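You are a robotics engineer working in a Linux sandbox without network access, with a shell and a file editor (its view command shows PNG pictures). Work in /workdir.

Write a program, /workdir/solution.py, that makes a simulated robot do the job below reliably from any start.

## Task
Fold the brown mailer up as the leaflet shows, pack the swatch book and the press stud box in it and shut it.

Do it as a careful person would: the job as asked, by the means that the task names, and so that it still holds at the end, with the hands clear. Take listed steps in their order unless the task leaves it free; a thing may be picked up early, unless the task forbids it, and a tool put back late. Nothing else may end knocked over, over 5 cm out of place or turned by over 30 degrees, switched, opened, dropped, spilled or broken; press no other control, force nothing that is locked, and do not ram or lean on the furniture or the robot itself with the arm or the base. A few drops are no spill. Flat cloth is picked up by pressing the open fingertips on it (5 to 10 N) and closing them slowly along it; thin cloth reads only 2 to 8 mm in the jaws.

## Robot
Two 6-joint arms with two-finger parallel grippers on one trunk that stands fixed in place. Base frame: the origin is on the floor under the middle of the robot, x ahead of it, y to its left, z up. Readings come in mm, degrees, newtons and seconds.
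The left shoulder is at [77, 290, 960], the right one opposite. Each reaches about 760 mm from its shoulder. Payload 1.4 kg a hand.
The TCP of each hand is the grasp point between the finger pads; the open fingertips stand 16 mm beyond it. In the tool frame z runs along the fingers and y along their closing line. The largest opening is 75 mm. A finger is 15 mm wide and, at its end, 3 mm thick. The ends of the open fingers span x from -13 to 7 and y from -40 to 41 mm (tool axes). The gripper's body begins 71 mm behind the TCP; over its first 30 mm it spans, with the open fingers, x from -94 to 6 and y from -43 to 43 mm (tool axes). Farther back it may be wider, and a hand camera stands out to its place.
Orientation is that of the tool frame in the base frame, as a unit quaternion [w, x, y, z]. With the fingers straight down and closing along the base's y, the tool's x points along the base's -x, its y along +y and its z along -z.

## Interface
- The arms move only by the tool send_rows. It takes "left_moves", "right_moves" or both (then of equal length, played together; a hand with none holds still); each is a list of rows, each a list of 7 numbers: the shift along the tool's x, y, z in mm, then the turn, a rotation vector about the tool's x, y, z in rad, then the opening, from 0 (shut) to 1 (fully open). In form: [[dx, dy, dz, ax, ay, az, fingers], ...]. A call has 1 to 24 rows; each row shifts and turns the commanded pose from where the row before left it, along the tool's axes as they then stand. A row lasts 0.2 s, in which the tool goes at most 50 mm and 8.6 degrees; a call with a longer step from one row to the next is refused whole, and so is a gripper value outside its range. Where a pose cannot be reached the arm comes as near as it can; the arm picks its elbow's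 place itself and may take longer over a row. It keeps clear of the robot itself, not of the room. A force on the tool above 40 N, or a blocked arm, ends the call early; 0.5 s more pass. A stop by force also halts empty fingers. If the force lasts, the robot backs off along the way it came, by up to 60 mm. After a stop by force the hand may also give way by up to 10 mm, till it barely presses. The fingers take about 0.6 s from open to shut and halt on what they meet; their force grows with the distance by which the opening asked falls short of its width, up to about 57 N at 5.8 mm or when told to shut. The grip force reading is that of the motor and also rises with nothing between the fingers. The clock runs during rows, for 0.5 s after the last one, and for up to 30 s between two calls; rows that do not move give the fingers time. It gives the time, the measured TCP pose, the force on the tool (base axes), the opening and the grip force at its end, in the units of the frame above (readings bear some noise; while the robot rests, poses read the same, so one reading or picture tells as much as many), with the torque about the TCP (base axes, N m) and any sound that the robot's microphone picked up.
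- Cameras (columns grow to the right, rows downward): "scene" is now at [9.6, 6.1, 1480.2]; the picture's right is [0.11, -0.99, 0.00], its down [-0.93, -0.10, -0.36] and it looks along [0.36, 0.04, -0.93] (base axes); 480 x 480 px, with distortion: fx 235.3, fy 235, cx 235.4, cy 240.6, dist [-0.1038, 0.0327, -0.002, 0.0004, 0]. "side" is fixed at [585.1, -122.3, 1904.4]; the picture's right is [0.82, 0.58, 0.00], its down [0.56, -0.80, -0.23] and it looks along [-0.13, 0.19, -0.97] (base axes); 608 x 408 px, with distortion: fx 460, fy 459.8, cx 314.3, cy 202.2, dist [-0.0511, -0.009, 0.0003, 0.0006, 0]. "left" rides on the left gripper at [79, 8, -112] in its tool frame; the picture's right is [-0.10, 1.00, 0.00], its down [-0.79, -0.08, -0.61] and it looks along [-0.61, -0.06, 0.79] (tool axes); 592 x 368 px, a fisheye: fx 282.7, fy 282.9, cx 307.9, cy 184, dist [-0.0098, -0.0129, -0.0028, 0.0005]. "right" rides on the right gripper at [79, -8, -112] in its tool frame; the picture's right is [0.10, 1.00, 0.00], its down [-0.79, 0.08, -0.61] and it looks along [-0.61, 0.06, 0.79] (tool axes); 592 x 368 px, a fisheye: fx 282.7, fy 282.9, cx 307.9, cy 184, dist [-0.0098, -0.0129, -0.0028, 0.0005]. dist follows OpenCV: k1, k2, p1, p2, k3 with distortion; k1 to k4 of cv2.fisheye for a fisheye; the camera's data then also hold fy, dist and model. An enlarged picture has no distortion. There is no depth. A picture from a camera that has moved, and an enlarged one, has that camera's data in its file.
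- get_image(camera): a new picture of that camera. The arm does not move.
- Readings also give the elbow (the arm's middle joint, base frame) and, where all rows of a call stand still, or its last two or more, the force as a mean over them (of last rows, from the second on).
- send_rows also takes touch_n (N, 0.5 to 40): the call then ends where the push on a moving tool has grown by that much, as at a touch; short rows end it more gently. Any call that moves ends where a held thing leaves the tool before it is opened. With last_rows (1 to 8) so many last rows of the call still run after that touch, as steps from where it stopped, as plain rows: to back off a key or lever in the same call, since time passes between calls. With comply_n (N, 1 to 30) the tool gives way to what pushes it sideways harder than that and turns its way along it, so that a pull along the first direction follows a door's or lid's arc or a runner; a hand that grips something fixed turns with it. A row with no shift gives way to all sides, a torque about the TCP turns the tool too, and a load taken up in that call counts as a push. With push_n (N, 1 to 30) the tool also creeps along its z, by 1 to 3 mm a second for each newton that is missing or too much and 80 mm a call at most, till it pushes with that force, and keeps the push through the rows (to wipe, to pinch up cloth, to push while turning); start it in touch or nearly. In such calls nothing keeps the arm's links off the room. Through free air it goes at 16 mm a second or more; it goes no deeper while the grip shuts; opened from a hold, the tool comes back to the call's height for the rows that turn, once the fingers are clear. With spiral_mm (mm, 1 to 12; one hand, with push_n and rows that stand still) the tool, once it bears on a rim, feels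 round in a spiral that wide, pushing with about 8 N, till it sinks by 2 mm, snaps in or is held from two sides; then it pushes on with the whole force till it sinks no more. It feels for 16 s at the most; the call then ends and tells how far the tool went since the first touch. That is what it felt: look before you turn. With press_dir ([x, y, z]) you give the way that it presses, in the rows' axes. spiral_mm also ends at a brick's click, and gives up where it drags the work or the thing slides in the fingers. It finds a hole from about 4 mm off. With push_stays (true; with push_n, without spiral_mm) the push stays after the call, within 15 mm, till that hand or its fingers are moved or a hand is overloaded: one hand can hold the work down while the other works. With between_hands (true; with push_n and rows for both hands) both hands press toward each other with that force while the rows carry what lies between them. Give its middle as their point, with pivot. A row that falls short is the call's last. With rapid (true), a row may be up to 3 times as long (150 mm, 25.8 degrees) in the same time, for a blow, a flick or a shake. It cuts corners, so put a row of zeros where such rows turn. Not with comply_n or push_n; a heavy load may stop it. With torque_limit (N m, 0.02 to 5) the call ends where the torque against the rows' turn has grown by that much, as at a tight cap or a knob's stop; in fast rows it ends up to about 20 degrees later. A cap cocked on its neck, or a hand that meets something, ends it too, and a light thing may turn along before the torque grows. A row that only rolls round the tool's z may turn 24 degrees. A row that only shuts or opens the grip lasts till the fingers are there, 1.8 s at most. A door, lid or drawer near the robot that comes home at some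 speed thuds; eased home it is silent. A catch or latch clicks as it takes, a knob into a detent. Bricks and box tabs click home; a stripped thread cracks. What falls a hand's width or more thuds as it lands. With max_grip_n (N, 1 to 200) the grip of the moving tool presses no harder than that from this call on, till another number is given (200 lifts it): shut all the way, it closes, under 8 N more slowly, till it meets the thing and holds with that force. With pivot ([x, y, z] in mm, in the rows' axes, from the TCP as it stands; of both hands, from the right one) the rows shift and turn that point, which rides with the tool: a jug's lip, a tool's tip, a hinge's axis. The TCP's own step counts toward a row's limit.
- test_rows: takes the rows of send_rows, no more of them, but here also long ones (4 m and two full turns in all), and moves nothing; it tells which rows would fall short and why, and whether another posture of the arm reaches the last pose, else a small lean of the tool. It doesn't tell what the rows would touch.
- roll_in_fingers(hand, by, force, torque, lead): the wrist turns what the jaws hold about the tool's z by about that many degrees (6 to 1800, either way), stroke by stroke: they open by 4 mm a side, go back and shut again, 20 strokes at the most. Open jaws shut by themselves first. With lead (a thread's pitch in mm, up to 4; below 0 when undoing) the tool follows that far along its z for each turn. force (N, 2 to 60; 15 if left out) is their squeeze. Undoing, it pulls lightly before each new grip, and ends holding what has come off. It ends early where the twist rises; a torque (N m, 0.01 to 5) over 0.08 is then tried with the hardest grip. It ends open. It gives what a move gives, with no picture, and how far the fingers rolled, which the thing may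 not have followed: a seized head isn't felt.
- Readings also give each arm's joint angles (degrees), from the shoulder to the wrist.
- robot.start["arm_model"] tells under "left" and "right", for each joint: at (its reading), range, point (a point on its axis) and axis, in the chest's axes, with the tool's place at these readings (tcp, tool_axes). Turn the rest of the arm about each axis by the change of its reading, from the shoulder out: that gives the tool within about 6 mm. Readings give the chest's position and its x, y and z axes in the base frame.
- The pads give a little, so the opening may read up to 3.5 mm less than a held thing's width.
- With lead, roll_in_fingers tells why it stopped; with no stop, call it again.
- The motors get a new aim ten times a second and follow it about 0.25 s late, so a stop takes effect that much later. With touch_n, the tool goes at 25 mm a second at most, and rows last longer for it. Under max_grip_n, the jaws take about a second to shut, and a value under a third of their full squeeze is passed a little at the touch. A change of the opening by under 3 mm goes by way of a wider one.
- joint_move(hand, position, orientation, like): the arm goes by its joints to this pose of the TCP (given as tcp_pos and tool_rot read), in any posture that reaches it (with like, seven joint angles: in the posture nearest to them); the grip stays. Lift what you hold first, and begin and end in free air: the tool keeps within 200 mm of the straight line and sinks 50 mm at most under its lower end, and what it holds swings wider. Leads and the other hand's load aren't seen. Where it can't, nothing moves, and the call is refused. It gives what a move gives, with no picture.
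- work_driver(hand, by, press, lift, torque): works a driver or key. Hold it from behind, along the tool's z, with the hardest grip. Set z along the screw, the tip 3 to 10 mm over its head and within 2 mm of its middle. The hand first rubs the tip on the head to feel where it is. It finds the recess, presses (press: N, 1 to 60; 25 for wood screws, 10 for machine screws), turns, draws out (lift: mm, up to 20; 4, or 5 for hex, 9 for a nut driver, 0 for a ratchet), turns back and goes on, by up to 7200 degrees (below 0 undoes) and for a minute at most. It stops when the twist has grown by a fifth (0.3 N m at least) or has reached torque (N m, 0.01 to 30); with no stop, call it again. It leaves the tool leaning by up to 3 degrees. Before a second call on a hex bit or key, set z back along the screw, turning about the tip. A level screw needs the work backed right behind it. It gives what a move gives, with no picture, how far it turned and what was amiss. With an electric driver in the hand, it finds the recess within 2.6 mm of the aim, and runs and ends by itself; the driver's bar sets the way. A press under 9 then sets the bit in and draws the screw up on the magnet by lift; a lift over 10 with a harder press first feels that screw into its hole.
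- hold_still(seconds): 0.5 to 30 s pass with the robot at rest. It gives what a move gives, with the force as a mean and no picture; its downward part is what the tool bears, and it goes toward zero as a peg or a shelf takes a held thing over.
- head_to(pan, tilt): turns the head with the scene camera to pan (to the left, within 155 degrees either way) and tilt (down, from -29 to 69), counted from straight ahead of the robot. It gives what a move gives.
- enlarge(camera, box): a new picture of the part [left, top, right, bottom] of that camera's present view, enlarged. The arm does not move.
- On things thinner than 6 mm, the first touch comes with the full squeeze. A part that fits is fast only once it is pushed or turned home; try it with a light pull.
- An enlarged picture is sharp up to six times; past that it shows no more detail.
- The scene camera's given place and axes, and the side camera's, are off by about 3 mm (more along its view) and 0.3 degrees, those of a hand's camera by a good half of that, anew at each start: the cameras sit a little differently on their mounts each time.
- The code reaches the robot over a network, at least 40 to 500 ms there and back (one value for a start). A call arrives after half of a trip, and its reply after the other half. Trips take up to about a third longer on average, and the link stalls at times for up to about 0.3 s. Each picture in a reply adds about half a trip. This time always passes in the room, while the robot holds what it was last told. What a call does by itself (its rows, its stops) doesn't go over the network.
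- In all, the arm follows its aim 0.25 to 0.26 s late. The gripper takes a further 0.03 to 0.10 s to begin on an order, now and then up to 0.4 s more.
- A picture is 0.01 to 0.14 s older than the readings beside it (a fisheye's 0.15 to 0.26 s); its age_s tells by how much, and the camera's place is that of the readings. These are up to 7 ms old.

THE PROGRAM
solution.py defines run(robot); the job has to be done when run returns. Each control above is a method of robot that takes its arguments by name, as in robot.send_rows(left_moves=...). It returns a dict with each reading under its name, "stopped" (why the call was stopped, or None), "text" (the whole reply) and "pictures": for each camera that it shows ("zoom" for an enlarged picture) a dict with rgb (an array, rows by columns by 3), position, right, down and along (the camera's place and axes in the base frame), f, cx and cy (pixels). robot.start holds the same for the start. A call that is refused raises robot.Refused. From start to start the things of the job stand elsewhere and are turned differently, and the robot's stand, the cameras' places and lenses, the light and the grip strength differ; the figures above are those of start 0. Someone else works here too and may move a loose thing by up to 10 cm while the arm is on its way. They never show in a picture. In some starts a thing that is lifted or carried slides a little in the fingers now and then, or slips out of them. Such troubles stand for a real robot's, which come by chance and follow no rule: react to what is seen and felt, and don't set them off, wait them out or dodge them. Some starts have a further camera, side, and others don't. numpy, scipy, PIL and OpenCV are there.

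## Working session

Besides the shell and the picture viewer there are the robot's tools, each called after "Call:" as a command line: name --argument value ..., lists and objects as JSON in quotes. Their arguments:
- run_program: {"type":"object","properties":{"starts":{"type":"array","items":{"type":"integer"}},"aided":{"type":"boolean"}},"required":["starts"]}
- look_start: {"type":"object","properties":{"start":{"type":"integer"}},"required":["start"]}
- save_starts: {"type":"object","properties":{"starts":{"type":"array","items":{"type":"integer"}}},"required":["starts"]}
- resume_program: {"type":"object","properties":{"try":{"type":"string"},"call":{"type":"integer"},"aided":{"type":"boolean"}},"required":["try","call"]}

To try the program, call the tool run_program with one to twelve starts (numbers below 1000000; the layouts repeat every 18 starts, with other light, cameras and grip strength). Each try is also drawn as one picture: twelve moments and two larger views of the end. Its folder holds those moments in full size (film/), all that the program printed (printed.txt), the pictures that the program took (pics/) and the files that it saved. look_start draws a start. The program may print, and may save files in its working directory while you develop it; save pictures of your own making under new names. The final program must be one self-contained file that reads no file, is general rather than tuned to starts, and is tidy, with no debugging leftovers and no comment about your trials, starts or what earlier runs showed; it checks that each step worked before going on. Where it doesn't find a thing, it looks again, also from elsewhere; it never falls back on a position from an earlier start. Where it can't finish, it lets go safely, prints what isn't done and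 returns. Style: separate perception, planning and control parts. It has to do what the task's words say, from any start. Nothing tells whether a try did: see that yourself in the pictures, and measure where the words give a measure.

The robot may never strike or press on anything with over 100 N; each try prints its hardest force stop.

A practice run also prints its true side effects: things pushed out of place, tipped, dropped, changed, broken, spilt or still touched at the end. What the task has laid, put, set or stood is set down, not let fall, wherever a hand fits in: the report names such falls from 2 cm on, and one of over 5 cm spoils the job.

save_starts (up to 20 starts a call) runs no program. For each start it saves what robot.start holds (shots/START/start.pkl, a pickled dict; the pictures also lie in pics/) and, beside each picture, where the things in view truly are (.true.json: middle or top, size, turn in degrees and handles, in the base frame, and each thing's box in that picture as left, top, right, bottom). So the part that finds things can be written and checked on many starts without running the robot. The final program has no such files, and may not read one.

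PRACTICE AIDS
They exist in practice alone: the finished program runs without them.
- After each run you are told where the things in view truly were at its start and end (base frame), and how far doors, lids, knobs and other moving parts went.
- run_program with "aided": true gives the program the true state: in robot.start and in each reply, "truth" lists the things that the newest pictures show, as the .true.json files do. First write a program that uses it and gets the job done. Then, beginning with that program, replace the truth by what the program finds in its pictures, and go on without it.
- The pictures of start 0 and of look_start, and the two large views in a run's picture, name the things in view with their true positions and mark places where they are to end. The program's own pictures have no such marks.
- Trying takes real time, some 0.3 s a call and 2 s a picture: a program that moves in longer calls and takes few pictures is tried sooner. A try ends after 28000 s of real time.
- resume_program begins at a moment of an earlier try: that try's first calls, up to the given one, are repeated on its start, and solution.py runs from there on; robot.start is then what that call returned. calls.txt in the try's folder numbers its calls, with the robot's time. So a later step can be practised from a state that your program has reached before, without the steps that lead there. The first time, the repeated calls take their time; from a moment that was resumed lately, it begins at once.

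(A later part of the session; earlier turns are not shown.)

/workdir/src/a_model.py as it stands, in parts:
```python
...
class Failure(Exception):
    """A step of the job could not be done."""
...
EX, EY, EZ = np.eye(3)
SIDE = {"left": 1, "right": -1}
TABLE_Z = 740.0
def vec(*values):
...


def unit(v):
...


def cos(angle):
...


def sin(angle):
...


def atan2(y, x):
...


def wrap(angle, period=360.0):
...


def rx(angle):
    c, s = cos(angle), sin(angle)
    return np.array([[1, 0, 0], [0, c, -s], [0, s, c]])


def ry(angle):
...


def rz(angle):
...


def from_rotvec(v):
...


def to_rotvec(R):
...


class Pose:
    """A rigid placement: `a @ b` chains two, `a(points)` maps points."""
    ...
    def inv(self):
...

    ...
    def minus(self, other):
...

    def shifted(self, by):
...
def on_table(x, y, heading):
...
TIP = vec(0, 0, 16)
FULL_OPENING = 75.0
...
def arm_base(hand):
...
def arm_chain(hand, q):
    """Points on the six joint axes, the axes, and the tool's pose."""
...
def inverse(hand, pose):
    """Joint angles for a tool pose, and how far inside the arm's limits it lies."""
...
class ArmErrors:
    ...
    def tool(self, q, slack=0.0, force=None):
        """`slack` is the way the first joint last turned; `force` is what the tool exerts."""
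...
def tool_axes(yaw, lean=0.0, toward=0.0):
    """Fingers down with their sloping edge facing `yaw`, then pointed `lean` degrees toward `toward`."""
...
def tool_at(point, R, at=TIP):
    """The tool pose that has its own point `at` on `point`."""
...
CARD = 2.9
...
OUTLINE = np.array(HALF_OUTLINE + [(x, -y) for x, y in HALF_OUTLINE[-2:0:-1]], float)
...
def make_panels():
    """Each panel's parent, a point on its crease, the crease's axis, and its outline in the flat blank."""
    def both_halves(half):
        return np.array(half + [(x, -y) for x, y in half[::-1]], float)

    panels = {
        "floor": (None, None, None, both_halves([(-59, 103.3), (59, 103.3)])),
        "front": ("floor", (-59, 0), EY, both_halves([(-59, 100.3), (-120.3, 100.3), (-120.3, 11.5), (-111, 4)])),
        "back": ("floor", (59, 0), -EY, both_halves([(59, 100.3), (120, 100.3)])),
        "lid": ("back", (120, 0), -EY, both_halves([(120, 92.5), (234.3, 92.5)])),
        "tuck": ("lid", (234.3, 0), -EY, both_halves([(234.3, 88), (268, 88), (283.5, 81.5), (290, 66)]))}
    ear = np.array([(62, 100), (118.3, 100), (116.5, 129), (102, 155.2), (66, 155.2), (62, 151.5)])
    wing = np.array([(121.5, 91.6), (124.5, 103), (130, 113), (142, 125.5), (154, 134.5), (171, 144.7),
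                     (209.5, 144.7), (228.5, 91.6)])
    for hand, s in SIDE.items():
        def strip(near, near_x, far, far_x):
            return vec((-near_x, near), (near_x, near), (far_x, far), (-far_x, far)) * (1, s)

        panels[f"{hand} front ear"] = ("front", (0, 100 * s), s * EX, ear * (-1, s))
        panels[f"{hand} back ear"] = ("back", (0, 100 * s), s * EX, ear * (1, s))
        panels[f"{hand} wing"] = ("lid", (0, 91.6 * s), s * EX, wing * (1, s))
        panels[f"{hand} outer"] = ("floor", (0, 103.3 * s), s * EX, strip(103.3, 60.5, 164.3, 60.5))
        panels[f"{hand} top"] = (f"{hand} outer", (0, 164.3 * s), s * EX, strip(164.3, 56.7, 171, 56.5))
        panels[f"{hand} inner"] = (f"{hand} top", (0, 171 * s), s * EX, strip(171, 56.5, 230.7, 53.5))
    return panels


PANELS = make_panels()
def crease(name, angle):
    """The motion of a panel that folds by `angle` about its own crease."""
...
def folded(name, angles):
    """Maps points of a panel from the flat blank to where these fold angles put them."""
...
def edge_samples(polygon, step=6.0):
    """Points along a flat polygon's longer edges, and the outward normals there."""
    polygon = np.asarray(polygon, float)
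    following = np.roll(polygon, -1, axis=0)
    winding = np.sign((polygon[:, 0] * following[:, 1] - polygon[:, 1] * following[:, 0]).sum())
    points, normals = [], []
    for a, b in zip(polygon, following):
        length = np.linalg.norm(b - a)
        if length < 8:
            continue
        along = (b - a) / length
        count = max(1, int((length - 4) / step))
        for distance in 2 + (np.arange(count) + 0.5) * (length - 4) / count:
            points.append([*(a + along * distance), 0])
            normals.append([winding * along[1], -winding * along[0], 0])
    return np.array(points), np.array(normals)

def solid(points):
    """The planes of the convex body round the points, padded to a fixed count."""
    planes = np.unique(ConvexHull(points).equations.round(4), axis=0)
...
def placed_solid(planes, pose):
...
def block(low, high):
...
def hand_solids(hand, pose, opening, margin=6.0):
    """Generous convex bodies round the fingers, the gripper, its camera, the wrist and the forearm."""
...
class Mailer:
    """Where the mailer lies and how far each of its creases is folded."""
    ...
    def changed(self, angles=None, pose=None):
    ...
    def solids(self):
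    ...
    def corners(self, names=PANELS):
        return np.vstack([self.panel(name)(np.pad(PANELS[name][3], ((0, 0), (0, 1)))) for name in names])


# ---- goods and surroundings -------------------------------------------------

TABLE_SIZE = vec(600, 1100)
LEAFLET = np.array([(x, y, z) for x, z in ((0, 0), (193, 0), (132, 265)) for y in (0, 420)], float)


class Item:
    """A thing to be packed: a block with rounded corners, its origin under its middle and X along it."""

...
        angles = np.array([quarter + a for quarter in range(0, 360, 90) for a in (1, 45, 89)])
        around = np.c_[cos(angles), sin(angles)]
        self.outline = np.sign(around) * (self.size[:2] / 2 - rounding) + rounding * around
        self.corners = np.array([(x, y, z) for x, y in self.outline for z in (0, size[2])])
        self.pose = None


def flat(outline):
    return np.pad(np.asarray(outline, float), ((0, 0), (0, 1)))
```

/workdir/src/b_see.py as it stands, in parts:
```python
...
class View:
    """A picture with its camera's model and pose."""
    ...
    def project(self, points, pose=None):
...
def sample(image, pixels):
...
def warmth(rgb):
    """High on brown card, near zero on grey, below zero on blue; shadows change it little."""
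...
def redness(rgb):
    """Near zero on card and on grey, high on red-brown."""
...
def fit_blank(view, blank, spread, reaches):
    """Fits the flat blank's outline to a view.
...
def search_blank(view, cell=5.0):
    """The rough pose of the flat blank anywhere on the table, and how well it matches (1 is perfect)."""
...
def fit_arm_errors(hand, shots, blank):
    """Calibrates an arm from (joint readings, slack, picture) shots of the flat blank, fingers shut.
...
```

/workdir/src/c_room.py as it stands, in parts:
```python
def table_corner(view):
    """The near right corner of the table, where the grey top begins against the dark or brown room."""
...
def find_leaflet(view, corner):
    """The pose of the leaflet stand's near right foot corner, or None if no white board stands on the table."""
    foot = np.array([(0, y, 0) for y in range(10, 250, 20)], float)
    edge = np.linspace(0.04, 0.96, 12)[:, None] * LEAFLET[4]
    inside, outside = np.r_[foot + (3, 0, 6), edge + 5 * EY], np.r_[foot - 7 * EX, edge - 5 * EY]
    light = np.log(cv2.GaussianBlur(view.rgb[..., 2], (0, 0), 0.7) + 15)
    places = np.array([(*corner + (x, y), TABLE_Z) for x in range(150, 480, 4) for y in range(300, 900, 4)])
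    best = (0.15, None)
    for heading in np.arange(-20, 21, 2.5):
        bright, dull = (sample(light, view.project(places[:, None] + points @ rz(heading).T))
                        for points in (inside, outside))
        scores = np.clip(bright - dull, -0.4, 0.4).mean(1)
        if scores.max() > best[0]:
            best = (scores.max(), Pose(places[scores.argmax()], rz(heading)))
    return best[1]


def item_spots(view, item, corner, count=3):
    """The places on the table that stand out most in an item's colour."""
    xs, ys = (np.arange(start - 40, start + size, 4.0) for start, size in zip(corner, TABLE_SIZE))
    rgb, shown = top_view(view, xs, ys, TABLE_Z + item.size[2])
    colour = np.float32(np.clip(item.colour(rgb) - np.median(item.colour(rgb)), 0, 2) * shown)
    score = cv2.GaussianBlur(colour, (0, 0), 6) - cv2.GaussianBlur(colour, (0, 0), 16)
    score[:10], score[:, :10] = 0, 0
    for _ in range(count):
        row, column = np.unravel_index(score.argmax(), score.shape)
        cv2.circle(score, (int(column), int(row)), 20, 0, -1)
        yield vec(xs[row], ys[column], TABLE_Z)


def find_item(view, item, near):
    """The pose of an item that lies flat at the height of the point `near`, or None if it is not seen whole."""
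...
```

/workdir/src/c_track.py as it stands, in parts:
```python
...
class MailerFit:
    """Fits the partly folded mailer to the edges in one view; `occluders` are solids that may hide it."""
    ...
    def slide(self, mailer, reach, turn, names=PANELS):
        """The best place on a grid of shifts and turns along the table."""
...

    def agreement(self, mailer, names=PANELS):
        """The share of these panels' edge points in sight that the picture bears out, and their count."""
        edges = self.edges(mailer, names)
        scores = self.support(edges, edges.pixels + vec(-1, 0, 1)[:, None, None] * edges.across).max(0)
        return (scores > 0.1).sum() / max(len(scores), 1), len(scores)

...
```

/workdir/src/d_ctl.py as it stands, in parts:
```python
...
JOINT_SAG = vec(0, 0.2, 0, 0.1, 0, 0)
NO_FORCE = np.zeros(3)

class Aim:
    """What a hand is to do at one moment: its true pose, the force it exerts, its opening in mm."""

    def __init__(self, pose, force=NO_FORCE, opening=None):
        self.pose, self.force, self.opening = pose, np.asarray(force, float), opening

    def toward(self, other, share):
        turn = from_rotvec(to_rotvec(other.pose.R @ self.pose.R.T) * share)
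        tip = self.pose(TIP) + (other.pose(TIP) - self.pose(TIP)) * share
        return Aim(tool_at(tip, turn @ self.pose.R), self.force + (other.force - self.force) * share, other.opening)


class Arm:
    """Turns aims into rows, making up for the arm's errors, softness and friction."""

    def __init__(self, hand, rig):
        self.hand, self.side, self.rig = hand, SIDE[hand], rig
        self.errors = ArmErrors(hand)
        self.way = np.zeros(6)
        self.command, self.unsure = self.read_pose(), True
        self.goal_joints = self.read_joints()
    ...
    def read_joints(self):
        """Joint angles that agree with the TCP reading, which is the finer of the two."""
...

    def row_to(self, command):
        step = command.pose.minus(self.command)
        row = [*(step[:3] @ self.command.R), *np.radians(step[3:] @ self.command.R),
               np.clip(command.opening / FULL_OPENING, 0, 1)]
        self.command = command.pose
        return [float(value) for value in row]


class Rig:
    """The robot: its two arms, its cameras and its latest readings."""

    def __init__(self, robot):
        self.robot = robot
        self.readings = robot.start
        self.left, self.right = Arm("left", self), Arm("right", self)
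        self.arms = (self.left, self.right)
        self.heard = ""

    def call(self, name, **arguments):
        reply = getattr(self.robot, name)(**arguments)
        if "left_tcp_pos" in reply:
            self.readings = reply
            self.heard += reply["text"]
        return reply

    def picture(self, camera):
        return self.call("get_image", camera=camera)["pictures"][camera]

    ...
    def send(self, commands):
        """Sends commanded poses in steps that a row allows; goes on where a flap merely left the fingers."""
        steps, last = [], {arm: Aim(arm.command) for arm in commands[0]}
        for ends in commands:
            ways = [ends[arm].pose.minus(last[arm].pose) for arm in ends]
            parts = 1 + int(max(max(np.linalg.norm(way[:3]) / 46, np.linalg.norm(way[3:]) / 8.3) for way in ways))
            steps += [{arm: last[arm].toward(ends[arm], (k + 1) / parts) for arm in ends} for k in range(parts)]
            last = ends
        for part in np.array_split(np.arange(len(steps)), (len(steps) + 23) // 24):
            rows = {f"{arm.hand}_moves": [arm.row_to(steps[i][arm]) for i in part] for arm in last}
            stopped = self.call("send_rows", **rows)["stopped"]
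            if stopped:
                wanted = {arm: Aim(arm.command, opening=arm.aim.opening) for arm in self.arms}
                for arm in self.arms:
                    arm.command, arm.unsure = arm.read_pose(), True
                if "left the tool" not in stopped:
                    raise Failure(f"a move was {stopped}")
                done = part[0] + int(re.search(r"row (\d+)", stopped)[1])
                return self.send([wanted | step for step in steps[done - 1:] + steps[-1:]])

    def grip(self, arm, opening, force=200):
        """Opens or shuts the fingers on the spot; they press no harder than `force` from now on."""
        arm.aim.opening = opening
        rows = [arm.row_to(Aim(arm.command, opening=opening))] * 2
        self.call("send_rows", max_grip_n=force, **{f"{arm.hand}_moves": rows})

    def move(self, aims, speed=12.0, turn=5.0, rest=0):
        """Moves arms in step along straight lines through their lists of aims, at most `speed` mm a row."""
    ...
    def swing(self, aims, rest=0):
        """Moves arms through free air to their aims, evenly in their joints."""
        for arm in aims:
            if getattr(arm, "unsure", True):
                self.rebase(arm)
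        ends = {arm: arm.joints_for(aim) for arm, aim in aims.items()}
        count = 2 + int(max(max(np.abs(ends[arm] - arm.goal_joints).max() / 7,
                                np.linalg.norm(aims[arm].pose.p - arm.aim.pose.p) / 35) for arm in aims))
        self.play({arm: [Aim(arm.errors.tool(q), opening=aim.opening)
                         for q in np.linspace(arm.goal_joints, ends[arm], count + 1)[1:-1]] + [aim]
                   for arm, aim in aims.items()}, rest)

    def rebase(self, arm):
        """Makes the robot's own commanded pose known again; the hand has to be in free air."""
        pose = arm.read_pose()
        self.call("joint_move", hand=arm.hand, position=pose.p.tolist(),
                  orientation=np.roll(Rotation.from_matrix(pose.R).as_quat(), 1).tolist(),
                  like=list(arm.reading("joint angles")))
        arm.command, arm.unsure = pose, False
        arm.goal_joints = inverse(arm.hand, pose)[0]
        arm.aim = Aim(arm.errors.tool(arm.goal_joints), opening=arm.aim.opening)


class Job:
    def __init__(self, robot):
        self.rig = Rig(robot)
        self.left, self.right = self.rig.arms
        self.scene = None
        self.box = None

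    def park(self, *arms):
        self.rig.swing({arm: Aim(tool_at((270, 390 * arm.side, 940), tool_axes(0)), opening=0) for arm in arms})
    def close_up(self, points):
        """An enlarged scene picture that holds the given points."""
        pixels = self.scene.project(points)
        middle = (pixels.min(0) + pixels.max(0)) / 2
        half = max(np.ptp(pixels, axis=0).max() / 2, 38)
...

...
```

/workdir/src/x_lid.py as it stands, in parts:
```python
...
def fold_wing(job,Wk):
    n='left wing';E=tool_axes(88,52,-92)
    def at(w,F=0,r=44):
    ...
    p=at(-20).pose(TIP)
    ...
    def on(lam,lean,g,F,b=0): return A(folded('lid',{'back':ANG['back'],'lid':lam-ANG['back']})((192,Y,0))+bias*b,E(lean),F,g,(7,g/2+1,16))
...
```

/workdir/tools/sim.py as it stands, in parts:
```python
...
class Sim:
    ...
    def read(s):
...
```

```bash
cd /workdir && mkdir -p prog && cp src/a_model.py src/b_see.py prog/ && cp src/c_track.py prog/c_track.py && cp src/c_room.py prog/d_room.py && python3 - <<'EOF'
s=open('prog/a_model.py').read()
s=s.replace('''    return np.array(points), np.array(normals)

def solid''','''    return np.array(points), np.array(normals)


def solid''')
s=s.replace('''def rx(angle):''','''def ramp(x, table):
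    """Interpolates in a table {x: value}, and holds its end values."""
    return np.interp(x, list(table), list(table.values()))


def flat(outline):
    return np.pad(np.asarray(outline, float), ((0, 0), (0, 1)))


def rx(angle):''')
s=s.replace("self.panel(name)(np.pad(PANELS[name][3], ((0, 0), (0, 1))))","self.panel(name)(flat(PANELS[name][3]))")
i=s.index('# ---- goods and surroundings')
s=s[:i].rstrip()+'''


# ---- goods and surroundings -------------------------------------------------

TABLE_SIZE = vec(600, 1100)
ARM_PLATE = block((-200, -450, 850), (170, 450, 890))
LEAFLET_EDGE = vec(140, 0, 280)
LEAFLET = np.array([(x, y, z) for x, z in ((-100, -200), (193, -200), (193, 280), (140, 280)) for y in (0, 420)], float)


class Item:
    """A thing to be packed: a block with rounded corners, its origin under its middle and X along it."""

    def __init__(self, name, size, rounding, colour):
        self.name, self.size, self.colour = name, vec(*size), colour
        angles = np.array([quarter + a for quarter in range(0, 360, 90) for a in (1, 45, 89)])
        around = np.c_[cos(angles), sin(angles)]
        outline = np.sign(around) * (self.size[:2] / 2 - rounding) + rounding * around
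        self.corners = np.r_[flat(outline), flat(outline) + size[2] * EZ]
        self.foot = np.r_[flat(outline[1::3]), edge_samples(outline, 18)[0]]


class Room:
    """What stands fixed: the table, given by its near right corner, the leaflet stand and the arms' plate."""

    def __init__(self, corner, leaflet):
        self.corner = corner
        self.solids = [solid(ARM_PLATE)] + ([placed_solid(solid(LEAFLET), leaflet)] if leaflet else [])

    def gap(self, points, others=()):
        """About how far each point is from the nearest solid."""
        planes = np.array(self.solids + list(others))
        return (planes[..., :3] @ points.T + planes[..., 3:]).max(1).min(0)

    def arm_gap(self, hand, pose, others=()):
        """About how much room the gripper's body, its camera, the wrist and the forearm have."""
        joints, axes, _ = arm_chain(hand, inverse(hand, pose)[0])
        centres = np.r_[pose([(-25, 0, -85), (-65, 0, -85), (-44, 0, -150), (83, 0, -120)]),
                        [joints[4] + 70 * SIDE[hand] * axes[4], joints[3], (joints[3] + joints[2]) / 2]]
        return (self.gap(centres, others) - (45, 45, 38, 28, 36, 42, 38)).min()
'''
open('prog/a_model.py','w').write(s)
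s=open('prog/d_room.py').read().replace("np.linspace(0.04, 0.96, 12)[:, None] * LEAFLET[4]","np.linspace(0.04, 0.9, 12)[:, None] * LEAFLET_EDGE")
s=s.replace('''def item_spots(''','''def leather_red(rgb):
    return np.minimum(redness(rgb) / 0.16, warmth(rgb) / 0.3)


def tin_blue(rgb):
    return -warmth(rgb) / 0.4


BOOK = Item("swatch book", (110, 49, 17), 7, leather_red)
STUD_BOX = Item("press stud box", (85, 52, 18), 1, tin_blue)


def item_spots(''')
open('prog/d_room.py','w').write(s)
EOF
cat > prog/e_watch.py <<'EOF'
class Watcher:
    """Keeps track of the room, the mailer and the items with the robot's cameras."""

    def __init__(self, rig):
        self.rig = rig
        self.scene = self.room = self.mailer = None

    def close_up(self, points, margin=0):
        """An enlarged scene picture that holds the given points."""
        pixels = self.scene.project(points)
        middle = (pixels.min(0) + pixels.max(0)) / 2
        half = max(np.ptp(pixels, axis=0).max() / 2 + margin, 38)
        box = np.clip(np.r_[middle - half, middle + half], 0, self.scene.rgb.shape[0] - 1)
        reply = self.rig.call("enlarge", camera="scene", box=[int(v) for v in box])
        return View(reply["pictures"]["zoom"], self.scene.pose)

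    def survey(self):
        """Finds the flat blank, corrects the scene camera's pose by it, and finds the table and the leaflet."""
        for pan, tilt in ((0, 60), (0, 68), (15, 55), (-15, 55)):
            self.rig.call("head_to", pan=pan, tilt=tilt)
            self.scene = View(self.rig.picture("scene"))
            rough, _ = search_blank(self.scene)
            view = self.close_up(rough(flat(OUTLINE)))
            level = fit_blank(view, rough, (20, 20, 0.01, 0.001, 0.001, 5), (20, 10, 5, 3))[0]
            seen, _, agreeing = fit_blank(view, level, (5, 5, 5, 0.3, 0.3, 1), (3, 3))
            if agreeing > 120:
                break
        else:
            raise Failure("no flat mailer was found")
        self.mailer = Mailer(on_table(*seen.p[:2], seen.heading))
        self.scene.pose = self.mailer.pose @ seen.inv() @ self.scene.pose
        corner = table_corner(self.scene)
        self.room = Room(corner, find_leaflet(self.scene, corner))

    def expect(self, angles):
        self.mailer = self.mailer.changed(angles)

    def look(self, ranges=None):
        """Measures the mailer's place and the creases in `ranges`; searches wider if it is not where it was."""
        hands = [body for arm in self.rig.arms for body in hand_solids(arm.hand, arm.pose, arm.width)]
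        fit = MailerFit(self.close_up(self.mailer.corners(), 10), hands)
        found = fit.follow(self.mailer, ranges or {})
        agreement = fit.agreement(found)
        if agreement < 0.66:
            wide = MailerFit(self.close_up(self.mailer.corners(), 40), hands)
            rough = wide.slide(wide.slide(self.mailer, 120, 40), 40, 16)
            fit = MailerFit(self.close_up(rough.corners(), 10), hands)
            moved = fit.follow(rough, ranges or {})
            if fit.agreement(moved) > agreement:
                found, agreement = moved, fit.agreement(moved)
        if agreement < 0.5:
            raise Failure("the mailer does not look as it should")
        self.mailer = found.changed(pose=on_table(*found.pose.p[:2], found.pose.heading))
        return self.mailer

    def locate(self, item):
        """The item's pose on the table, or None."""
        view = View(self.rig.picture("scene"), self.scene.pose)
        for spot in item_spots(view, item, self.room.corner):
            pose = find_item(self.close_up(spot + block((-110, -110, 0), (110, 110, 0))), item, spot)
            if pose:
                return pose
        return None

    def locate_by_hand(self, arm, item, near):
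        return find_item(View(self.rig.picture(arm.hand), arm.pose @ arm.errors.camera), item, near)

    def holds(self, item):
        """Whether the item is seen through the open top of the mailer."""
        opening = self.mailer.pose([[(x, y, 62) for x in range(-54, 55, 2)] for y in range(-90, 91, 2)])
        view = self.close_up(opening.reshape(-1, 3))
        colours = sample(cv2.GaussianBlur(view.rgb, (0, 0), 1), view.project(opening))
        return (item.colour(colours) > 1).mean() > 0.035
EOF
cat > prog/f_plan.py <<'EOF'
# =============================================================================
# Planning
# =============================================================================

NO_FORCE = np.zeros(3)


class Aim:
    """What a hand is to do at one moment: its true pose, the force it exerts, its opening in mm."""

    def __init__(self, pose, force=NO_FORCE, opening=None):
        self.pose, self.force, self.opening = pose, np.asarray(force, float), opening

    def toward(self, other, share):
        turn = from_rotvec(to_rotvec(other.pose.R @ self.pose.R.T) * share)
        tip = self.pose(TIP) + (other.pose(TIP) - self.pose(TIP)) * share
        return Aim(tool_at(tip, turn @ self.pose.R), self.force + (other.force - self.force) * share, other.opening)

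    def placed(self, frame, side):
        """An aim that was planned for the left hand in `frame`, for the hand on `side` and in the base frame."""
        mirror = np.diag([1.0, side, 1.0])
        pose = Pose(mirror @ self.pose.p, mirror @ self.pose.R @ mirror)
        return Aim(frame @ pose, frame.R @ mirror @ self.force, self.opening)


def aim(point, R, force=NO_FORCE, opening=None, at=TIP):
    return Aim(tool_at(point, R, vec(*at)), force, opening)


def backed_off(pose, distance):
    return pose @ Pose((0, 0, -distance))


# ---- laying the work out ----------------------------------------------------

BLANK_MIDDLE = vec(35, 0, 0)
LEFT_ARM_SHADOW = flat([(90, 393), (110, 298), (130, 176), (150, 154), (210, 145), (290, 88)])
LOW_HAND_ZONES = [flat([(x0, y0), (x1, y0), (x1, y1), (x0, y1)]) for x0, x1, y0, y1 in (
    (-65, 65, -365, 365), (-112, 112, -280, 280), (-150, 295, -160, 160), (112, 230, -250, 0), (230, 295, -285, 0))]


def shortfall(value, wanted):
    return np.maximum(wanted - value, 0)


def working_pose(room):
    """Where both arms reach the mailer well, on the table and clear of the leaflet."""
    def cost(pose):
        x, y = pose.p[:2]
        terms = ((x - 395) / 30, y / 60, shortfall(room.gap(pose(LEFT_ARM_SHADOW)).min(), 28) / 8,
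                 *shortfall(pose.p[:2] - room.corner, vec(66, 285)) / 8)
        return np.square(terms).sum()

    return min((on_table(x, y, 0) for x in range(360, 431, 5) for y in range(-90, 61, 5)), key=cost)


def slide_path(room, start, goal):
    """Poses that take the flat blank from `start` to `goal`, bent round the leaflet where need be."""
    turn = wrap(goal.heading - start.heading)

    def path(detour):
        return [tool_at(start(BLANK_MIDDLE) * (1 - u) + goal(BLANK_MIDDLE) * u + detour * min(1, 5 * u, 5 - 5 * u),
                        rz(start.heading + turn * u), BLANK_MIDDLE) for u in np.linspace(0, 1, 21)]

    def cost(detour):
        gaps = np.array([room.gap(pose(rim)).min() for pose in path(detour)])
        return np.linalg.norm(detour) + 3 * np.square(shortfall(gaps, min(22, gaps[0], gaps[-1]))).max()

    rim = edge_samples(OUTLINE, 12)[0]
    return path(min((vec(x, y, 0) for x in range(-60, 61, 15) for y in range(-105, 31, 15)), key=cost))


def drag_points(start, end):
    """For each hand, the point of the blank to drag it by from `start` to `end`."""
    across = rz(-start.heading - wrap(end.heading - start.heading) / 2) @ EY
    return {hand: vec(15, 0, CARD) + 110 * side * across for hand, side in SIDE.items()}


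class FreeTable:
    """How far the table's points are from what the blank will sweep and the hands will need."""

    def __init__(self, room, path):
        self.origin = room.corner - 100
        free = np.ones(np.int32(TABLE_SIZE + 200), np.uint8)
        for polygon in [pose(flat(OUTLINE)) for pose in path] + [path[-1](zone) for zone in LOW_HAND_ZONES]:
            cv2.fillPoly(free, [np.int32(polygon[:, :2] - self.origin)[:, ::-1].copy()], 0)
        self.distance = cv2.distanceTransform(free, cv2.DIST_L2, 5) - cv2.distanceTransform(1 - free, cv2.DIST_L2, 5)

    def gap(self, points):
        cells = np.clip(np.int32(points[..., :2] - self.origin), 0, np.array(self.distance.shape) - 1)
        return self.distance[cells[..., 0], cells[..., 1]]


def comfort(errors, room, pose, others=()):
    """Above zero where an arm can come down to this tool pose within its limits and clear of the room."""
    return min(min(4 * errors.joints(backed_off(pose, back))[1] + back / 2 - 8,
                   room.arm_gap(errors.hand, backed_off(pose, back), others) - 8) for back in (0, 50, 100))


def grips(leans=(0,)):
    """Tool poses across an item's width, in the item's frame."""
    return [tool_at((0, 0, 1.5 + 7.5 * abs(sin(lean))), tool_axes(yaw, lean, yaw)) for lean in leans for yaw in (0, 180)]


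def best_grip(errors, room, pose, leans=(0,), others=()):
    """The most upright grip on an item that is comfortable, and its comfort."""
    rated = [(grip, min(comfort(errors, room, pose @ grip, others), 8)) for grip in grips(leans)]
    return max(rated, key=lambda pair: pair[1])


def parking_pose(errors, room, free, item, pose, grip):
    """A place for the item that is out of the way, and from which it can be taken upright again."""
    places = np.array([(*room.corner + (x, y), TABLE_Z) for x in range(26, 420, 8) for y in range(26, 1050, 8)])
    places = places[np.linalg.norm((places - arm_base(errors.hand))[:, :2], axis=1) < 540]
    headings = np.arange(0, 180, 15)
    feet = [places[:, None] + item.foot @ rz(heading).T for heading in headings]
    costs = np.array([np.linalg.norm(places - pose.p, axis=1) + np.square(shortfall(free.gap(foot).min(1), 28))
                      + 2 * np.square(shortfall((foot[..., :2] - room.corner).min((1, 2)), 14)) for foot in feet])
    for turn, place in zip(*np.unravel_index(costs.argsort(axis=None)[:1500], costs.shape)):
        for half_turn in (0, 180):
            goal = Pose(places[place], rz(headings[turn] + half_turn))
            if comfort(errors, room, goal @ grip) > 0 and best_grip(errors, room, goal)[1] > 6:
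                return goal
    raise Failure(f"there is no free place for the {item.name}")


def calibration_poses(errors, room, frame):
    """Tool poses from which a hand's camera sees the working place in many different ways."""
    side = SIDE[errors.hand]
    target = frame((40, 20 * side, 0))
    azimuth = atan2(*(target - arm_base(errors.hand))[1::-1])
    for roll, lean, toward, distance in ((-90, 25, 0, 290), (-55, 30, -90, 270), (-20, 0, 0, 250), (0, 30, 0, 330),
                                         (30, 30, 90, 280), (60, 15, 180, 250), (95, 25, 30, 300), (90, 15, -90, 240)):
        R = tool_axes(azimuth + roll * side, lean, azimuth + toward * side)
        pose = tool_at(target, R, errors.camera((0, 0, distance)))
        pose = pose.shifted(EZ * max(0, TABLE_Z + 75 - pose.p[2]))
        for nearer in range(0, 100, 20):
            moved = pose.shifted(rz(azimuth) @ EX * -nearer)
            if errors.joints(moved)[1] > 4 and room.arm_gap(errors.hand, moved) > 35:
                yield moved
                break
EOF
cat > prog/g_folds.py <<'EOF'
# ---- strokes ----------------------------------------------------------------
# Each function below yields the strokes of one hand for one piece of the job.
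# They are written for the left hand, in the mailer's frame; the right hand
# plays their mirror image.  Card springs back, so every fold is overbent.

END = {"front": -1, "back": 1}
BESIDE = aim((0, 230, 120), tool_axes(0, 10, 0))


def swing(goal):
    return SimpleNamespace(kind="swing", aims=[goal])


def line(*aims, **pace):
    return SimpleNamespace(kind="line", aims=aims, pace=pace)


def wait(seconds):
    return SimpleNamespace(kind="wait", aims=[], seconds=seconds)


def feel(width):
    """Goes on only if the jaws hold something at least this wide."""
    return SimpleNamespace(kind="feel", aims=[], width=width)


def jaws(opening, force=200):
    return SimpleNamespace(kind="jaws", aims=[], opening=opening, force=force)


def lift(height):
    """Eases the hand's force and raises it from wherever it is."""
    return SimpleNamespace(kind="lift", aims=[], height=height)


def hold_down(x, y, force, R, opening=0):
    yield swing(aim((x, y, 75), R, opening=opening))
    yield line(aim((x, y, 14), R))
    yield line(aim((x, y, 7), R), aim((x, y, 7), R, (0, 0, -force)), speed=4)


def hold_for(wall):
    """Holds the floor down from a side that leaves the other hand room at this wall's ear."""
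    if wall == "front":
        yield from hold_down(25, 25, 15, tool_axes(-25, 50, -115))
    else:
        yield from hold_down(10, 15, 17, rx(-25) @ tool_axes(0, 15, 0))


def brace_for_front():
    yield line(aim((25, 25, 7), tool_axes(-25, 50, -115), (-2.5, 0, -13)))


def hold_side_wall():
    """Holds the blank by its flat side wall, out of the lid's way."""
    yield lift(100)
    yield from hold_down(0, 176, 18, tool_axes(90, 33, -90), 72)


def hold_inside():
    R = rx(-18) @ tool_axes(0, 25, 0)
    yield swing(aim((-10, 150, 115), rx(-25) @ tool_axes(30, 20, 0), opening=0))
    yield swing(aim((0, 15, 105), R))
    yield from hold_down(0, 8, 17, R)


def leave_inside():
    yield lift(105)
    yield swing(aim((-10, 170, 115), rx(-25) @ tool_axes(30, 20, 0)))


def lift_ear(wall):
    """Pushes on the cut edge of a flat ear and takes it up by friction, till it stays a little raised."""
    R, flank = tool_axes(0, -6, -90), (0, -3, 16)
    edge, follow = (vec(-84, 155.2, 0), 0.6) if wall == "front" else (vec(77, 155.2, 0), 0.3)
    yield swing(aim(edge + (0, 11, 70), R, opening=0, at=flank))
    yield line(aim(edge + (0, 8, 8), R, at=flank))
    yield line(aim(edge + 6 * EY, R, (0, 0, -1), at=flank), aim(edge, R, (0, -1.5, -1.5), at=flank),
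               aim(edge, R, (0, -3, -1.5), at=flank), speed=4, rest=2)
    arc = [aim(crease("left front ear", angle)(edge), rx(angle * follow) @ R,
               rx(angle) @ vec(0, -3, ramp(angle, {0: 0, 8: 1, 16: 1, 24: 0.7})), at=flank) for angle in range(4, 37, 4)]
    yield line(*arc, speed=6, rest=1)
    yield line(Aim(arc[-1].pose), Aim(arc[-1].pose.shifted((0, 20, 30))))


def raise_by_ear(wall):
    """Pinches the raised ear, lifts the wall by it till the wall stays off the table, and flattens the ear."""
    end, R, low_finger, flank = END[wall], tool_axes(0, 52, -90), (0, 18, 16), (0, 3, 16)
    top = 32 if wall == "front" else 43
    grip = tool_at(crease("left front ear", 38)((104 * end, 124, CARD / 2)), R)

    def raised(angle, force=0.0):
        turn = crease(wall, angle)
        return Aim(turn @ grip, turn.R @ EZ * force)

    yield swing(aim((92 * end, 185, 50), R, opening=30, at=low_finger))
    yield line(aim((92 * end, 170, 10), R, at=low_finger))
    yield line(aim((92 * end, 165, 1), R, at=low_finger), aim((92 * end, 144, 1), R, at=low_finger), speed=6)
    yield line(Aim(grip), speed=6)
    yield line(Aim(grip, opening=0), rest=4)
    yield feel(1)
    yield line(*[raised(angle, 2.5 + 0.7 * end) for angle in range(4, top + 1, 4)], turn=6, rest=3)
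    eased = raised(0.45 * top)
    yield line(raised(0.7 * top), eased)
    yield line(Aim(eased.pose, opening=20), rest=2)
    yield line(Aim(backed_off(eased.pose, 55)))
    yield line(aim((82 * end, 146, 45), R, opening=0, at=flank))
    yield line(aim((82 * end, 146, 3), R, (0, 0, -1.5), at=flank), speed=8, rest=8)
    yield line(aim((88 * end, 175, 55), R))


def bend_front():
    """Gets a fingertip under the raised front wall and pushes it over."""
    def behind(angle, height, lean, force=NO_FORCE):
        turn = crease("front", angle)
        return aim(turn((-59 - height, 45, -2)), tool_axes(-90, lean, 0), turn.R @ force)

    def pushing(angle):
        force = vec(ramp(angle, {10: 2.5, 50: 0, 115: 0, 140: 2}), 0,
                    ramp(angle, {10: 0, 40: 2.5, 80: 3.5, 95: 4.5, 130: 5, 140: 8}))
        return behind(angle, ramp(angle, {10: 56, 50: 52, 120: 52, 140: 48}),
                      ramp(angle, {10: 22, 50: 30, 90: 30, 140: 10}), force)

    yield line(aim((-115, 170, 80), tool_axes(-35, 20, -70), opening=0), aim((-135, 70, 60), tool_axes(-90, 8, 0)),
               speed=25, turn=7)
    yield line(aim((-132, 45, 2), tool_axes(-90, 15, 0)), aim((-117, 45, 2), tool_axes(-90, 22, 0), (2, 0, 0)))
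    yield line(*map(pushing, [*range(10, 81, 10), *range(90, 141, 5)]), speed=10)
    yield wait(15)
    yield line(*[behind(angle, 50, 20) for angle in range(130, 65, -15)],
               aim((-85, 70, 110), tool_axes(-70, 20, 0)), speed=15)
    yield swing(aim((60, 190, 90), tool_axes(0, 20, -90)))


def bend_back():
    """Slides the fingers under the far end of the raised lid and swings lid and back wall over."""
    def under(angle, y, force=0.0):
        skew, turn = ramp(angle, {30: 35, 100: 8}), crease("back", angle)
        return aim(turn((ramp(angle, {20: 264, 60: 249}), y, -6)),
                   tool_axes(skew, ramp(angle, {10: 62, 35: 78}), skew - 90), turn.R @ EZ * force, 0)

    yield swing(under(28, 170))
    yield line(under(5, 120), speed=20)
    yield line(under(3, 110), under(3, 75), under(12, 60))
    yield line(*[under(angle, ramp(angle, {30: 58, 70: 42}), ramp(angle, {15: 0, 40: 1.1}))
                 for angle in range(25, 146, 10)], speed=22)
    yield wait(20)
    yield line(*[under(angle, 50) for angle in range(140, 69, -10)], under(68, 170), speed=30)


def sweep_ear(wall, wall_angle):
    """Pushes the ear of an upright wall round to the inside."""
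    end, ear = END[wall], f"left {wall} ear"
    R = ry(-18 * (wall == "back")) @ tool_axes(85, 35, -95)

    def behind(angle, force=0.0):
        panel = folded(ear, {wall: wall_angle + ramp(angle, {-10: 0, 10: 6, 90: 0, 140: -3}), ear: angle})
        return aim(panel((83 * end, 141, -ramp(angle, {0: 3, 90: 6}))), R, panel.R @ EZ * force)

    yield swing(aim((92 * end, 185, 70), R, opening=0))
    yield line(aim((92 * end, 175, 22), R), aim((92 * end, 141, 22), R), speed=15)
    yield line(*[behind(angle, ramp(angle, {0: 0, 10: 1})) for angle in range(0, 146, 12)], speed=9, rest=8)
    yield line(*map(behind, (125, 105, 85, 65)), aim((45 * end, 175, 35), R), speed=15)


def raise_side_wall():
    """Lifts the flat side wall's edge with one finger, steps the other under it, and bends the wall up."""
    first, second, both, edge = (6, -31.5, 16), (6, 31.5, 16), (6, 0, 16), 234.5

    def axes(yaw, roll, lean):
        return rz(-yaw) @ ry(-roll) @ tool_axes(90, lean, -90)

    def under(angle, force=0.0, inward=0.0):
        turn = crease("left outer", angle)
        point = (0, ramp(angle, {10: 225.3, 40: 221.3, 65: 211.3}), ramp(angle, {10: -6, 50: 0}))
        return aim(turn(point), axes(0, 0, 40), turn.R @ vec(0, -inward, force), at=both)

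    R = axes(12, -2, -4)
    yield swing(aim((31.5, edge + 12, 60), R, opening=60, at=first))
    yield line(aim((31.5, edge + 9, 8), R, at=first))
    yield line(aim((31.5, edge + 8, 0), R, (0, 0, -1), at=first), aim((31.5, edge, 0), R, (0, -1.5, -1.5), at=first),
               aim((31.5, edge, 0), R, (0, -3, -1.5), at=first), speed=4, rest=2)
    yield line(aim((31.5, edge, 13), axes(12, 11, -4), (0, -3, 0.3), at=first),
               aim((31.5, edge, 13), axes(0, 11, -4), (0, -3, 0.3), at=first),
               aim((-31.5, edge, 1), axes(-6, 11, -4), (0, -3, 0.3), at=second),
               aim((-31.5, edge - 6, 10), axes(-6, 0, 30), (0, -3, 0.5), at=second),
               aim((0, edge - 8, 10), axes(0, 0, 30), (0, -1, 0.5), at=both), speed=3, turn=4)
    yield line(*[under(angle, 0.8, ramp(angle, {20: 1.2, 45: 0})) for angle in range(10, 71, 10)], speed=10, rest=3)
    yield line(*map(under, (55, 40, 25)), aim((0, 245, 50), axes(0, 0, 30), at=both), speed=15)


def on_ears(walls, along, ear_angle, force=0.0, above=0.0, tilt=0.0):
    """The open fingers lying on the top edges of both ears; pressing there pulls front and back wall upright."""
    front, back = (folded(f"left {wall} ear", {wall: angle, f"left {wall} ear": ear_angle})(
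        (END[wall] * ramp(along, {29: 116.5, 55.2: 102}), 100 + along, CARD / 2)) for wall, angle in zip(END, walls))
    R = ry(tilt - atan2(back[2] - front[2], back[0] - front[0])) @ tool_axes(90, 46, -90)
    return aim((front + back) / 2 + above * EZ, R, (0, -0.1 * force, -force), back[0] - front[0] - 11, (-26, 0, -4))


def ear_reach(walls):
    """How far along the ears they are close enough together for the open fingers."""
    return next((along for along in range(38, 52) if on_ears(walls, along, 74).opening < FULL_OPENING), 52)


def press_ears(walls):
    along = ear_reach(walls)
    yield swing(on_ears(walls, along, 74, above=45))
    yield line(on_ears(walls, along, 74, above=5))
    yield line(on_ears(walls, along, 74, 4), speed=3, rest=1)
    yield line(*[on_ears(walls + (90 - walls) * u, along, 74 + 8 * u, 4 + 7 * u) for u in np.linspace(0, 1, 8)[1:]], rest=3)


ASTRIDE = tool_axes(0, 33, 0)


def roll_over():
    """Takes the side wall between the open fingers, stands it up and rolls its inner part down over the ears."""
    def pushing(outer, top, inner, reach, gap, roll=15.0, force=NO_FORCE):
        point = folded("left inner", {"left outer": outer, "left top": top, "left inner": inner})((-3, 171 + reach, -gap))
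        opening = 56 if top < 89 else min(56, (105.5 - point[1]) / cos(roll))
        return aim(point, rx(-roll) @ ASTRIDE, force, opening, (0, -opening / 2, 14))

    yield swing(pushing(30, 0, 0, 105, 1.5))
    yield line(pushing(10, 0, 0, 80, 1.5))
    yield line(pushing(12, 0, 0, 62, 5))
    yield line(*[pushing(a, 3, 0, ramp(a, {30: 50, 70: 42}), ramp(a, {30: 15, 70: 4}), ramp(a, {50: 30, 90: 18}),
                         rx(a) @ EZ * ramp(a, {35: 0, 70: 0.8})) for a in range(30, 91, 10)],
               *[pushing(90, a, 0, ramp(a, {0: 44, 90: 38}), 3, force=rx(90 + a) @ EZ * 2.2) for a in range(15, 91, 15)],
               speed=10, rest=4)
    yield line(*[pushing(90, 90, a, ramp(a, {40: 36, 70: 42}), 0, ramp(a, {30: 15, 80: 0}), -3 * EZ)
                 for a in range(10, 71, 10)], speed=5, rest=4)
    yield line(pushing(90, 90, 80, 44, 0, 0, -3 * EZ), pushing(90, 90, 88, 46, 0, 0, -5 * EZ),
               aim((-3, 100, 15), ASTRIDE, (0, 0, -8), 7), speed=2, rest=5)


def seat_wall(force):
    """Presses on the rolled wall's top with the jaws loosely round it, so that its tabs go into the slots."""
    R = tool_axes(0, 52, 0)
    yield swing(aim((10, 100, 100), R, opening=36))
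    yield line(aim((28, 100, 30), R))
    yield line(aim((28, 100, 26), R, opening=18), speed=5)
    yield line(aim((28, 100, 24), R, opening=8.8), rest=2)
    for push in (3, 8, force):
        yield line(aim((28, 100, 15), R, (0, 0, -push)), speed=4, rest=2)
    yield line(aim((28, 100, 20), R), aim((28, 100, 20), R, opening=36), rest=3)
    yield line(aim((10, 100, 100), R))
    yield swing(BESIDE)


def clamp_wall():
    yield swing(aim((-20, 100, 110), ASTRIDE, opening=36))
    yield line(aim((-3, 100, 30), ASTRIDE))
    yield line(aim((-3, 100, 18), ASTRIDE, opening=14), aim((-3, 100, 15), ASTRIDE, (0, 0, -9), 7), speed=5, rest=2)


def leave_wall():
    yield line(aim((-3, 100, 20), ASTRIDE), aim((-3, 100, 20), ASTRIDE, opening=38), rest=3)
    yield line(aim((-20, 100, 110), ASTRIDE))
    yield swing(BESIDE)


def lay_in(item, level):
    """Carries a held item in and sets it down at this height, the wrist leaning away from the upright lid."""
    R, spot, held = ry(-14) @ tool_axes(-90), vec(2 + level / 6, 0, level + 6), item.size[1] - 8
    outside, over = aim((-20, 235, 100), R), aim((-8, 0, 100), R)
    yield swing(outside)
    yield feel(held)
    yield line(over, speed=25)
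    yield feel(held)
    yield line(aim(spot + 14 * EZ, R))
    yield line(aim(spot, R), aim(spot, R, (0, 0, -2)), speed=4, rest=1)
    yield jaws(item.size[1] + 12)
    yield line(aim(spot, R), aim(spot + 25 * EZ, R), speed=6)
    yield line(over, outside, speed=25)


def hold_rim():
    """Holds the mailer down with both fingers lying across a side wall."""
    R, spot, at = tool_axes(90, 42, -90), vec(-22, 99, 64), (-22, 0, 0)
    yield swing(aim(spot + (0, 20, 45), R, opening=34, at=at))
    yield line(aim(spot + 6 * EZ, R, at=at))
    yield line(aim(spot, R, (0, 0, -13), at=at), speed=4)


def leave_rim():
    yield lift(15)
    yield line(aim((-30, 170, 110), tool_axes(90, 42, -90)), speed=25)


def fold_wing(angles):
    R = tool_axes(88, 52, -92)

    def behind(angle, force=0.0):
        lid = angles["lid"] + ramp(angle, {-10: 0, 10: 9, 45: 8, 90: 0, 140: -4, 156: -6})
        panel = folded("left wing", angles | {"lid": lid, "left wing": angle})
        return aim(panel((171, 135.6, -ramp(angle, {0: 3, 90: 5}))), R, panel.R @ EZ * force, 0)

    yield swing(Aim(behind(-20).pose.shifted((0, 45, 15)), opening=0))
    yield line(behind(-20), speed=15)
    yield line(*[behind(angle, ramp(angle, {0: 0, 10: 2.2, 125: 2.2, 156: 3.5})) for angle in range(0, 157, 12)],
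               speed=9, rest=3)
    yield wait(10)
    yield line(*map(behind, (140, 125, 105, 85, 65)), aim((20, 180, 130), R), speed=15)


def fold_tuck(angles):
    """Pinches the tuck flap from the side and bends it square only: its spring is what keeps the lid shut."""
    grip = tool_at((256.3, 62, CARD / 2), ry(90) @ tool_axes(90, 45, -90))

    def holding(angle, back=0.0, force=0.0, opening=None):
        state = angles | {"lid": angles["lid"] - 0.05 * angle, "tuck": angle}
        return Aim(folded("tuck", state) @ backed_off(grip, back), folded("lid", state).R @ EZ * -force, opening)

    yield swing(aim((20, 180, 230), tool_axes(90, 45, -90), opening=30))
    yield swing(holding(angles["tuck"], 60))
    yield line(holding(angles["tuck"]))
    yield jaws(0, 20)
    yield feel(1)
    yield line(*[holding(angle, force=1.2) for angle in np.linspace(angles["tuck"], 88, 13)[1:]], turn=8.2, rest=3)
    yield line(*map(holding, np.linspace(88, 44, 7)), turn=8.2)
    yield jaws(22)
    yield line(holding(44, 60), speed=20)
    yield swing(aim((0, 200, 230), tool_axes(70, 20, -90), opening=0))


def back_up():
    """Presses a fingertip on the table against the back wall, so that the mailer cannot slide away."""
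    R, at, foot = tool_axes(-8, 55, -98), (7.5, 3, 16), vec(60, 15, 0)
    yield swing(aim((70, 190, 90), tool_axes(0, 48, -85), opening=0))
    yield line(aim((88, 135, 55), tool_axes(0, 55, -90), at=at), aim(foot + (14, 10, 20), R, at=at), speed=22, turn=7)
    yield line(aim(foot + (8, 0, 5), R, at=at), aim(foot + 4 * EZ, R, at=at), aim(foot, R, (0, 0, -12), at=at), speed=6)


def leave_back():
    yield lift(30)
    yield line(aim((100, 190, 70), tool_axes(0, 48, -85)), speed=25)


STRADDLE = 44.0
TUCK_ENTRY = ((129, 103), (136, 113), (143, 113), (149, 113), (153, 113), (157, 111), (161, 107))


def lid_axes(lean):
    return ry(-lean) @ tool_axes(-90, 42, -90)


def astride_tuck(angles, slope, tuck, gap=0.0):
    """One finger on the tuck flap and one on the lid; `slope` is the lid's angle from flat, 180 when shut."""
    state = angles | {"lid": slope - angles["back"], "tuck": tuck}
    flap, lid, lever = folded("tuck", state), folded("lid", state), 42
    on_flap = ramp(tuck, {angles["tuck"]: 12, 88: 190}) / lever
    hinge = ramp(slope, {min(angles["back"] + angles["lid"], 105): 0, 110: 220})
    on_lid = max(0, (hinge - on_flap * (lever + 114 * cos(tuck))) / 110)
    force = NO_FORCE if gap else flap.R @ EZ * on_flap + lid.R @ EZ * on_lid
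    return aim(flap((234.3 + lever, -20, -gap)), lid_axes(np.clip(slope - 112, 10, 34)), force, STRADDLE,
               (7, -STRADDLE / 2, 16))


def take_lid(angles):
    slope, tuck = angles["back"] + angles["lid"], angles["tuck"]
    near = astride_tuck(angles, slope, tuck, 14).pose
    yield swing(Aim(near.shifted((0, 170, 20)), opening=STRADDLE))
    yield line(Aim(near.shifted((0, 15, 12))), speed=25)
    yield line(astride_tuck(angles, slope, tuck, 6))
    yield line(*[astride_tuck(angles, max(a, slope), max(b, tuck)) for a, b in (
        (0, 0), (95, 50), (100, 60), (105, 70), (111, 81), (117, 91), (123, 99))], speed=8, rest=2)


def press_lid(angles, offset):
    """With the flap's end inside the front wall, the finger on the flap opens away and the other shuts the lid."""
    def on_lid(slope, lean, opening, force, share=0.0):
        point = folded("lid", angles | {"lid": slope - angles["back"]})((192, -20, 0)) + offset * share
        return aim(point, lid_axes(lean), force, opening, (7, opening / 2 + 1, 16))

    yield line(*[on_lid(163 + 7 * u, 32 - 16 * u, STRADDLE + (FULL_OPENING - STRADDLE) * u,
                        (ramp(u, {0: 2.5, 0.5: -0.7}), 0, -5 - 1.5 * u), 1 - u) for u in np.linspace(0, 1, 9)[1:]],
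               speed=9, rest=1)
    yield line(on_lid(175, 5, FULL_OPENING, -6 * EZ), on_lid(183, -5, FULL_OPENING, -7 * EZ), speed=5)
    yield wait(10)
    yield lift(70)
EOF
python3 - <<'EOF'
s=open('/workdir/src/d_ctl.py').read()
s=s[:s.index('class Job:')]
i,j=s.index('NO_FORCE = np.zeros(3)'),s.index('class Arm:')
s=s[:i]+'\n\n'+s[j:]
s=s.replace('if getattr(arm, "unsure", True):','if arm.unsure:')
s=s.replace('''        self.heard = ""
''','''        self.clicks = 0
''').replace('''        reply = getattr(self.robot, name)(**arguments)
        if "left_tcp_pos" in reply:
            self.readings = reply
            self.heard += reply["text"]
''','''        try:
            reply = getattr(self.robot, name)(**arguments)
        except self.robot.Refused as refusal:
            raise Failure(f"the robot refused a call ({refusal})") from refusal
        if "left_tcp_pos" in reply:
            self.readings = reply
        self.clicks += str(reply.get("heard", "")).count("click")
''')
s=s.replace('''    def rebase(self, arm):''','''    def lift(self, arm, height):
        self.move({arm: [Aim(arm.aim.pose), Aim(arm.aim.pose.shifted(height * EZ))]})

    def perform(self, arm, frame, strokes):
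        """Plays planned strokes with one arm; `frame` is the frame they were planned in."""
        for stroke in strokes:
            aims = [planned.placed(frame, arm.side) for planned in stroke.aims]
            if stroke.kind == "swing":
                self.swing({arm: aims[0]})
            elif stroke.kind == "line":
                self.move({arm: aims}, **stroke.pace)
            elif stroke.kind == "lift":
                self.lift(arm, stroke.height)
            elif stroke.kind == "jaws":
                self.grip(arm, stroke.opening, stroke.force)
            elif stroke.kind == "wait":
                self.call("hold_still", seconds=stroke.seconds)
            elif stroke.kind == "feel" and arm.width < stroke.width:
                raise Failure(f"the {arm.hand} hand is empty")

    def let_go(self, arm):
        """Frees a hand from wherever a step broke off: it eases, opens a little, backs out and rises."""
        pose = arm.pose
        arm.aim, arm.goal_joints = Aim(pose, opening=arm.width), arm.read_joints()
        back = backed_off(pose, 50)
        self.move({arm: [Aim(pose, opening=min(arm.width + 10 * (arm.width > 1), FULL_OPENING))]}, rest=3)
        self.move({arm: [Aim(back), Aim(back.shifted(EZ * shortfall(back(TIP)[2], TABLE_Z + 110)))]})
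        arm.unsure = True

    def rebase(self, arm):''')
s=s.replace('''            rows = {f"{arm.hand}_moves": [arm.row_to(steps[i][arm]) for i in part] for arm in last}
            stopped = self.call("send_rows", **rows)["stopped"]
''','''            rows = {f"{arm.hand}_moves": rows_through(arm.command, [steps[i][arm] for i in part]) for arm in last}
            stopped = self.call("send_rows", **rows)["stopped"]
            for arm in last:
                arm.command = steps[part[-1]][arm].pose
''')
i,j=s.index('    def row_to(self, command):'),s.index('class Rig:')
s=s[:i].rstrip()+'''


def rows_through(pose, commands):
    """The rows that take the commanded pose from `pose` through `commands`."""
    rows = []
    for command in commands:
        step = command.pose.minus(pose)
        row = [*(step[:3] @ pose.R), *np.radians(step[3:] @ pose.R), np.clip(command.opening / FULL_OPENING, 0, 1)]
        rows.append([float(value) for value in row])
        pose = command.pose
    return rows


'''+s[j:]
s=s.replace("rows = [arm.row_to(Aim(arm.command, opening=opening))] * 2","rows = rows_through(arm.command, [Aim(arm.command, opening=opening)] * 2)")
open('/workdir/prog/h_ctl.py','w').write(s)
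EOF
cat > prog/i_job.py <<'EOF'
UPRIGHT_WALLS = {"front": (55, 95), "back": (55, 95)}
BACK_UNDER_LOAD = 91.0    # the back wall settles here as soon as the lid is pushed forward


class Job:
    """The steps of the job.  Each looks first, does only what is still to do, and checks the outcome."""

    def __init__(self, robot):
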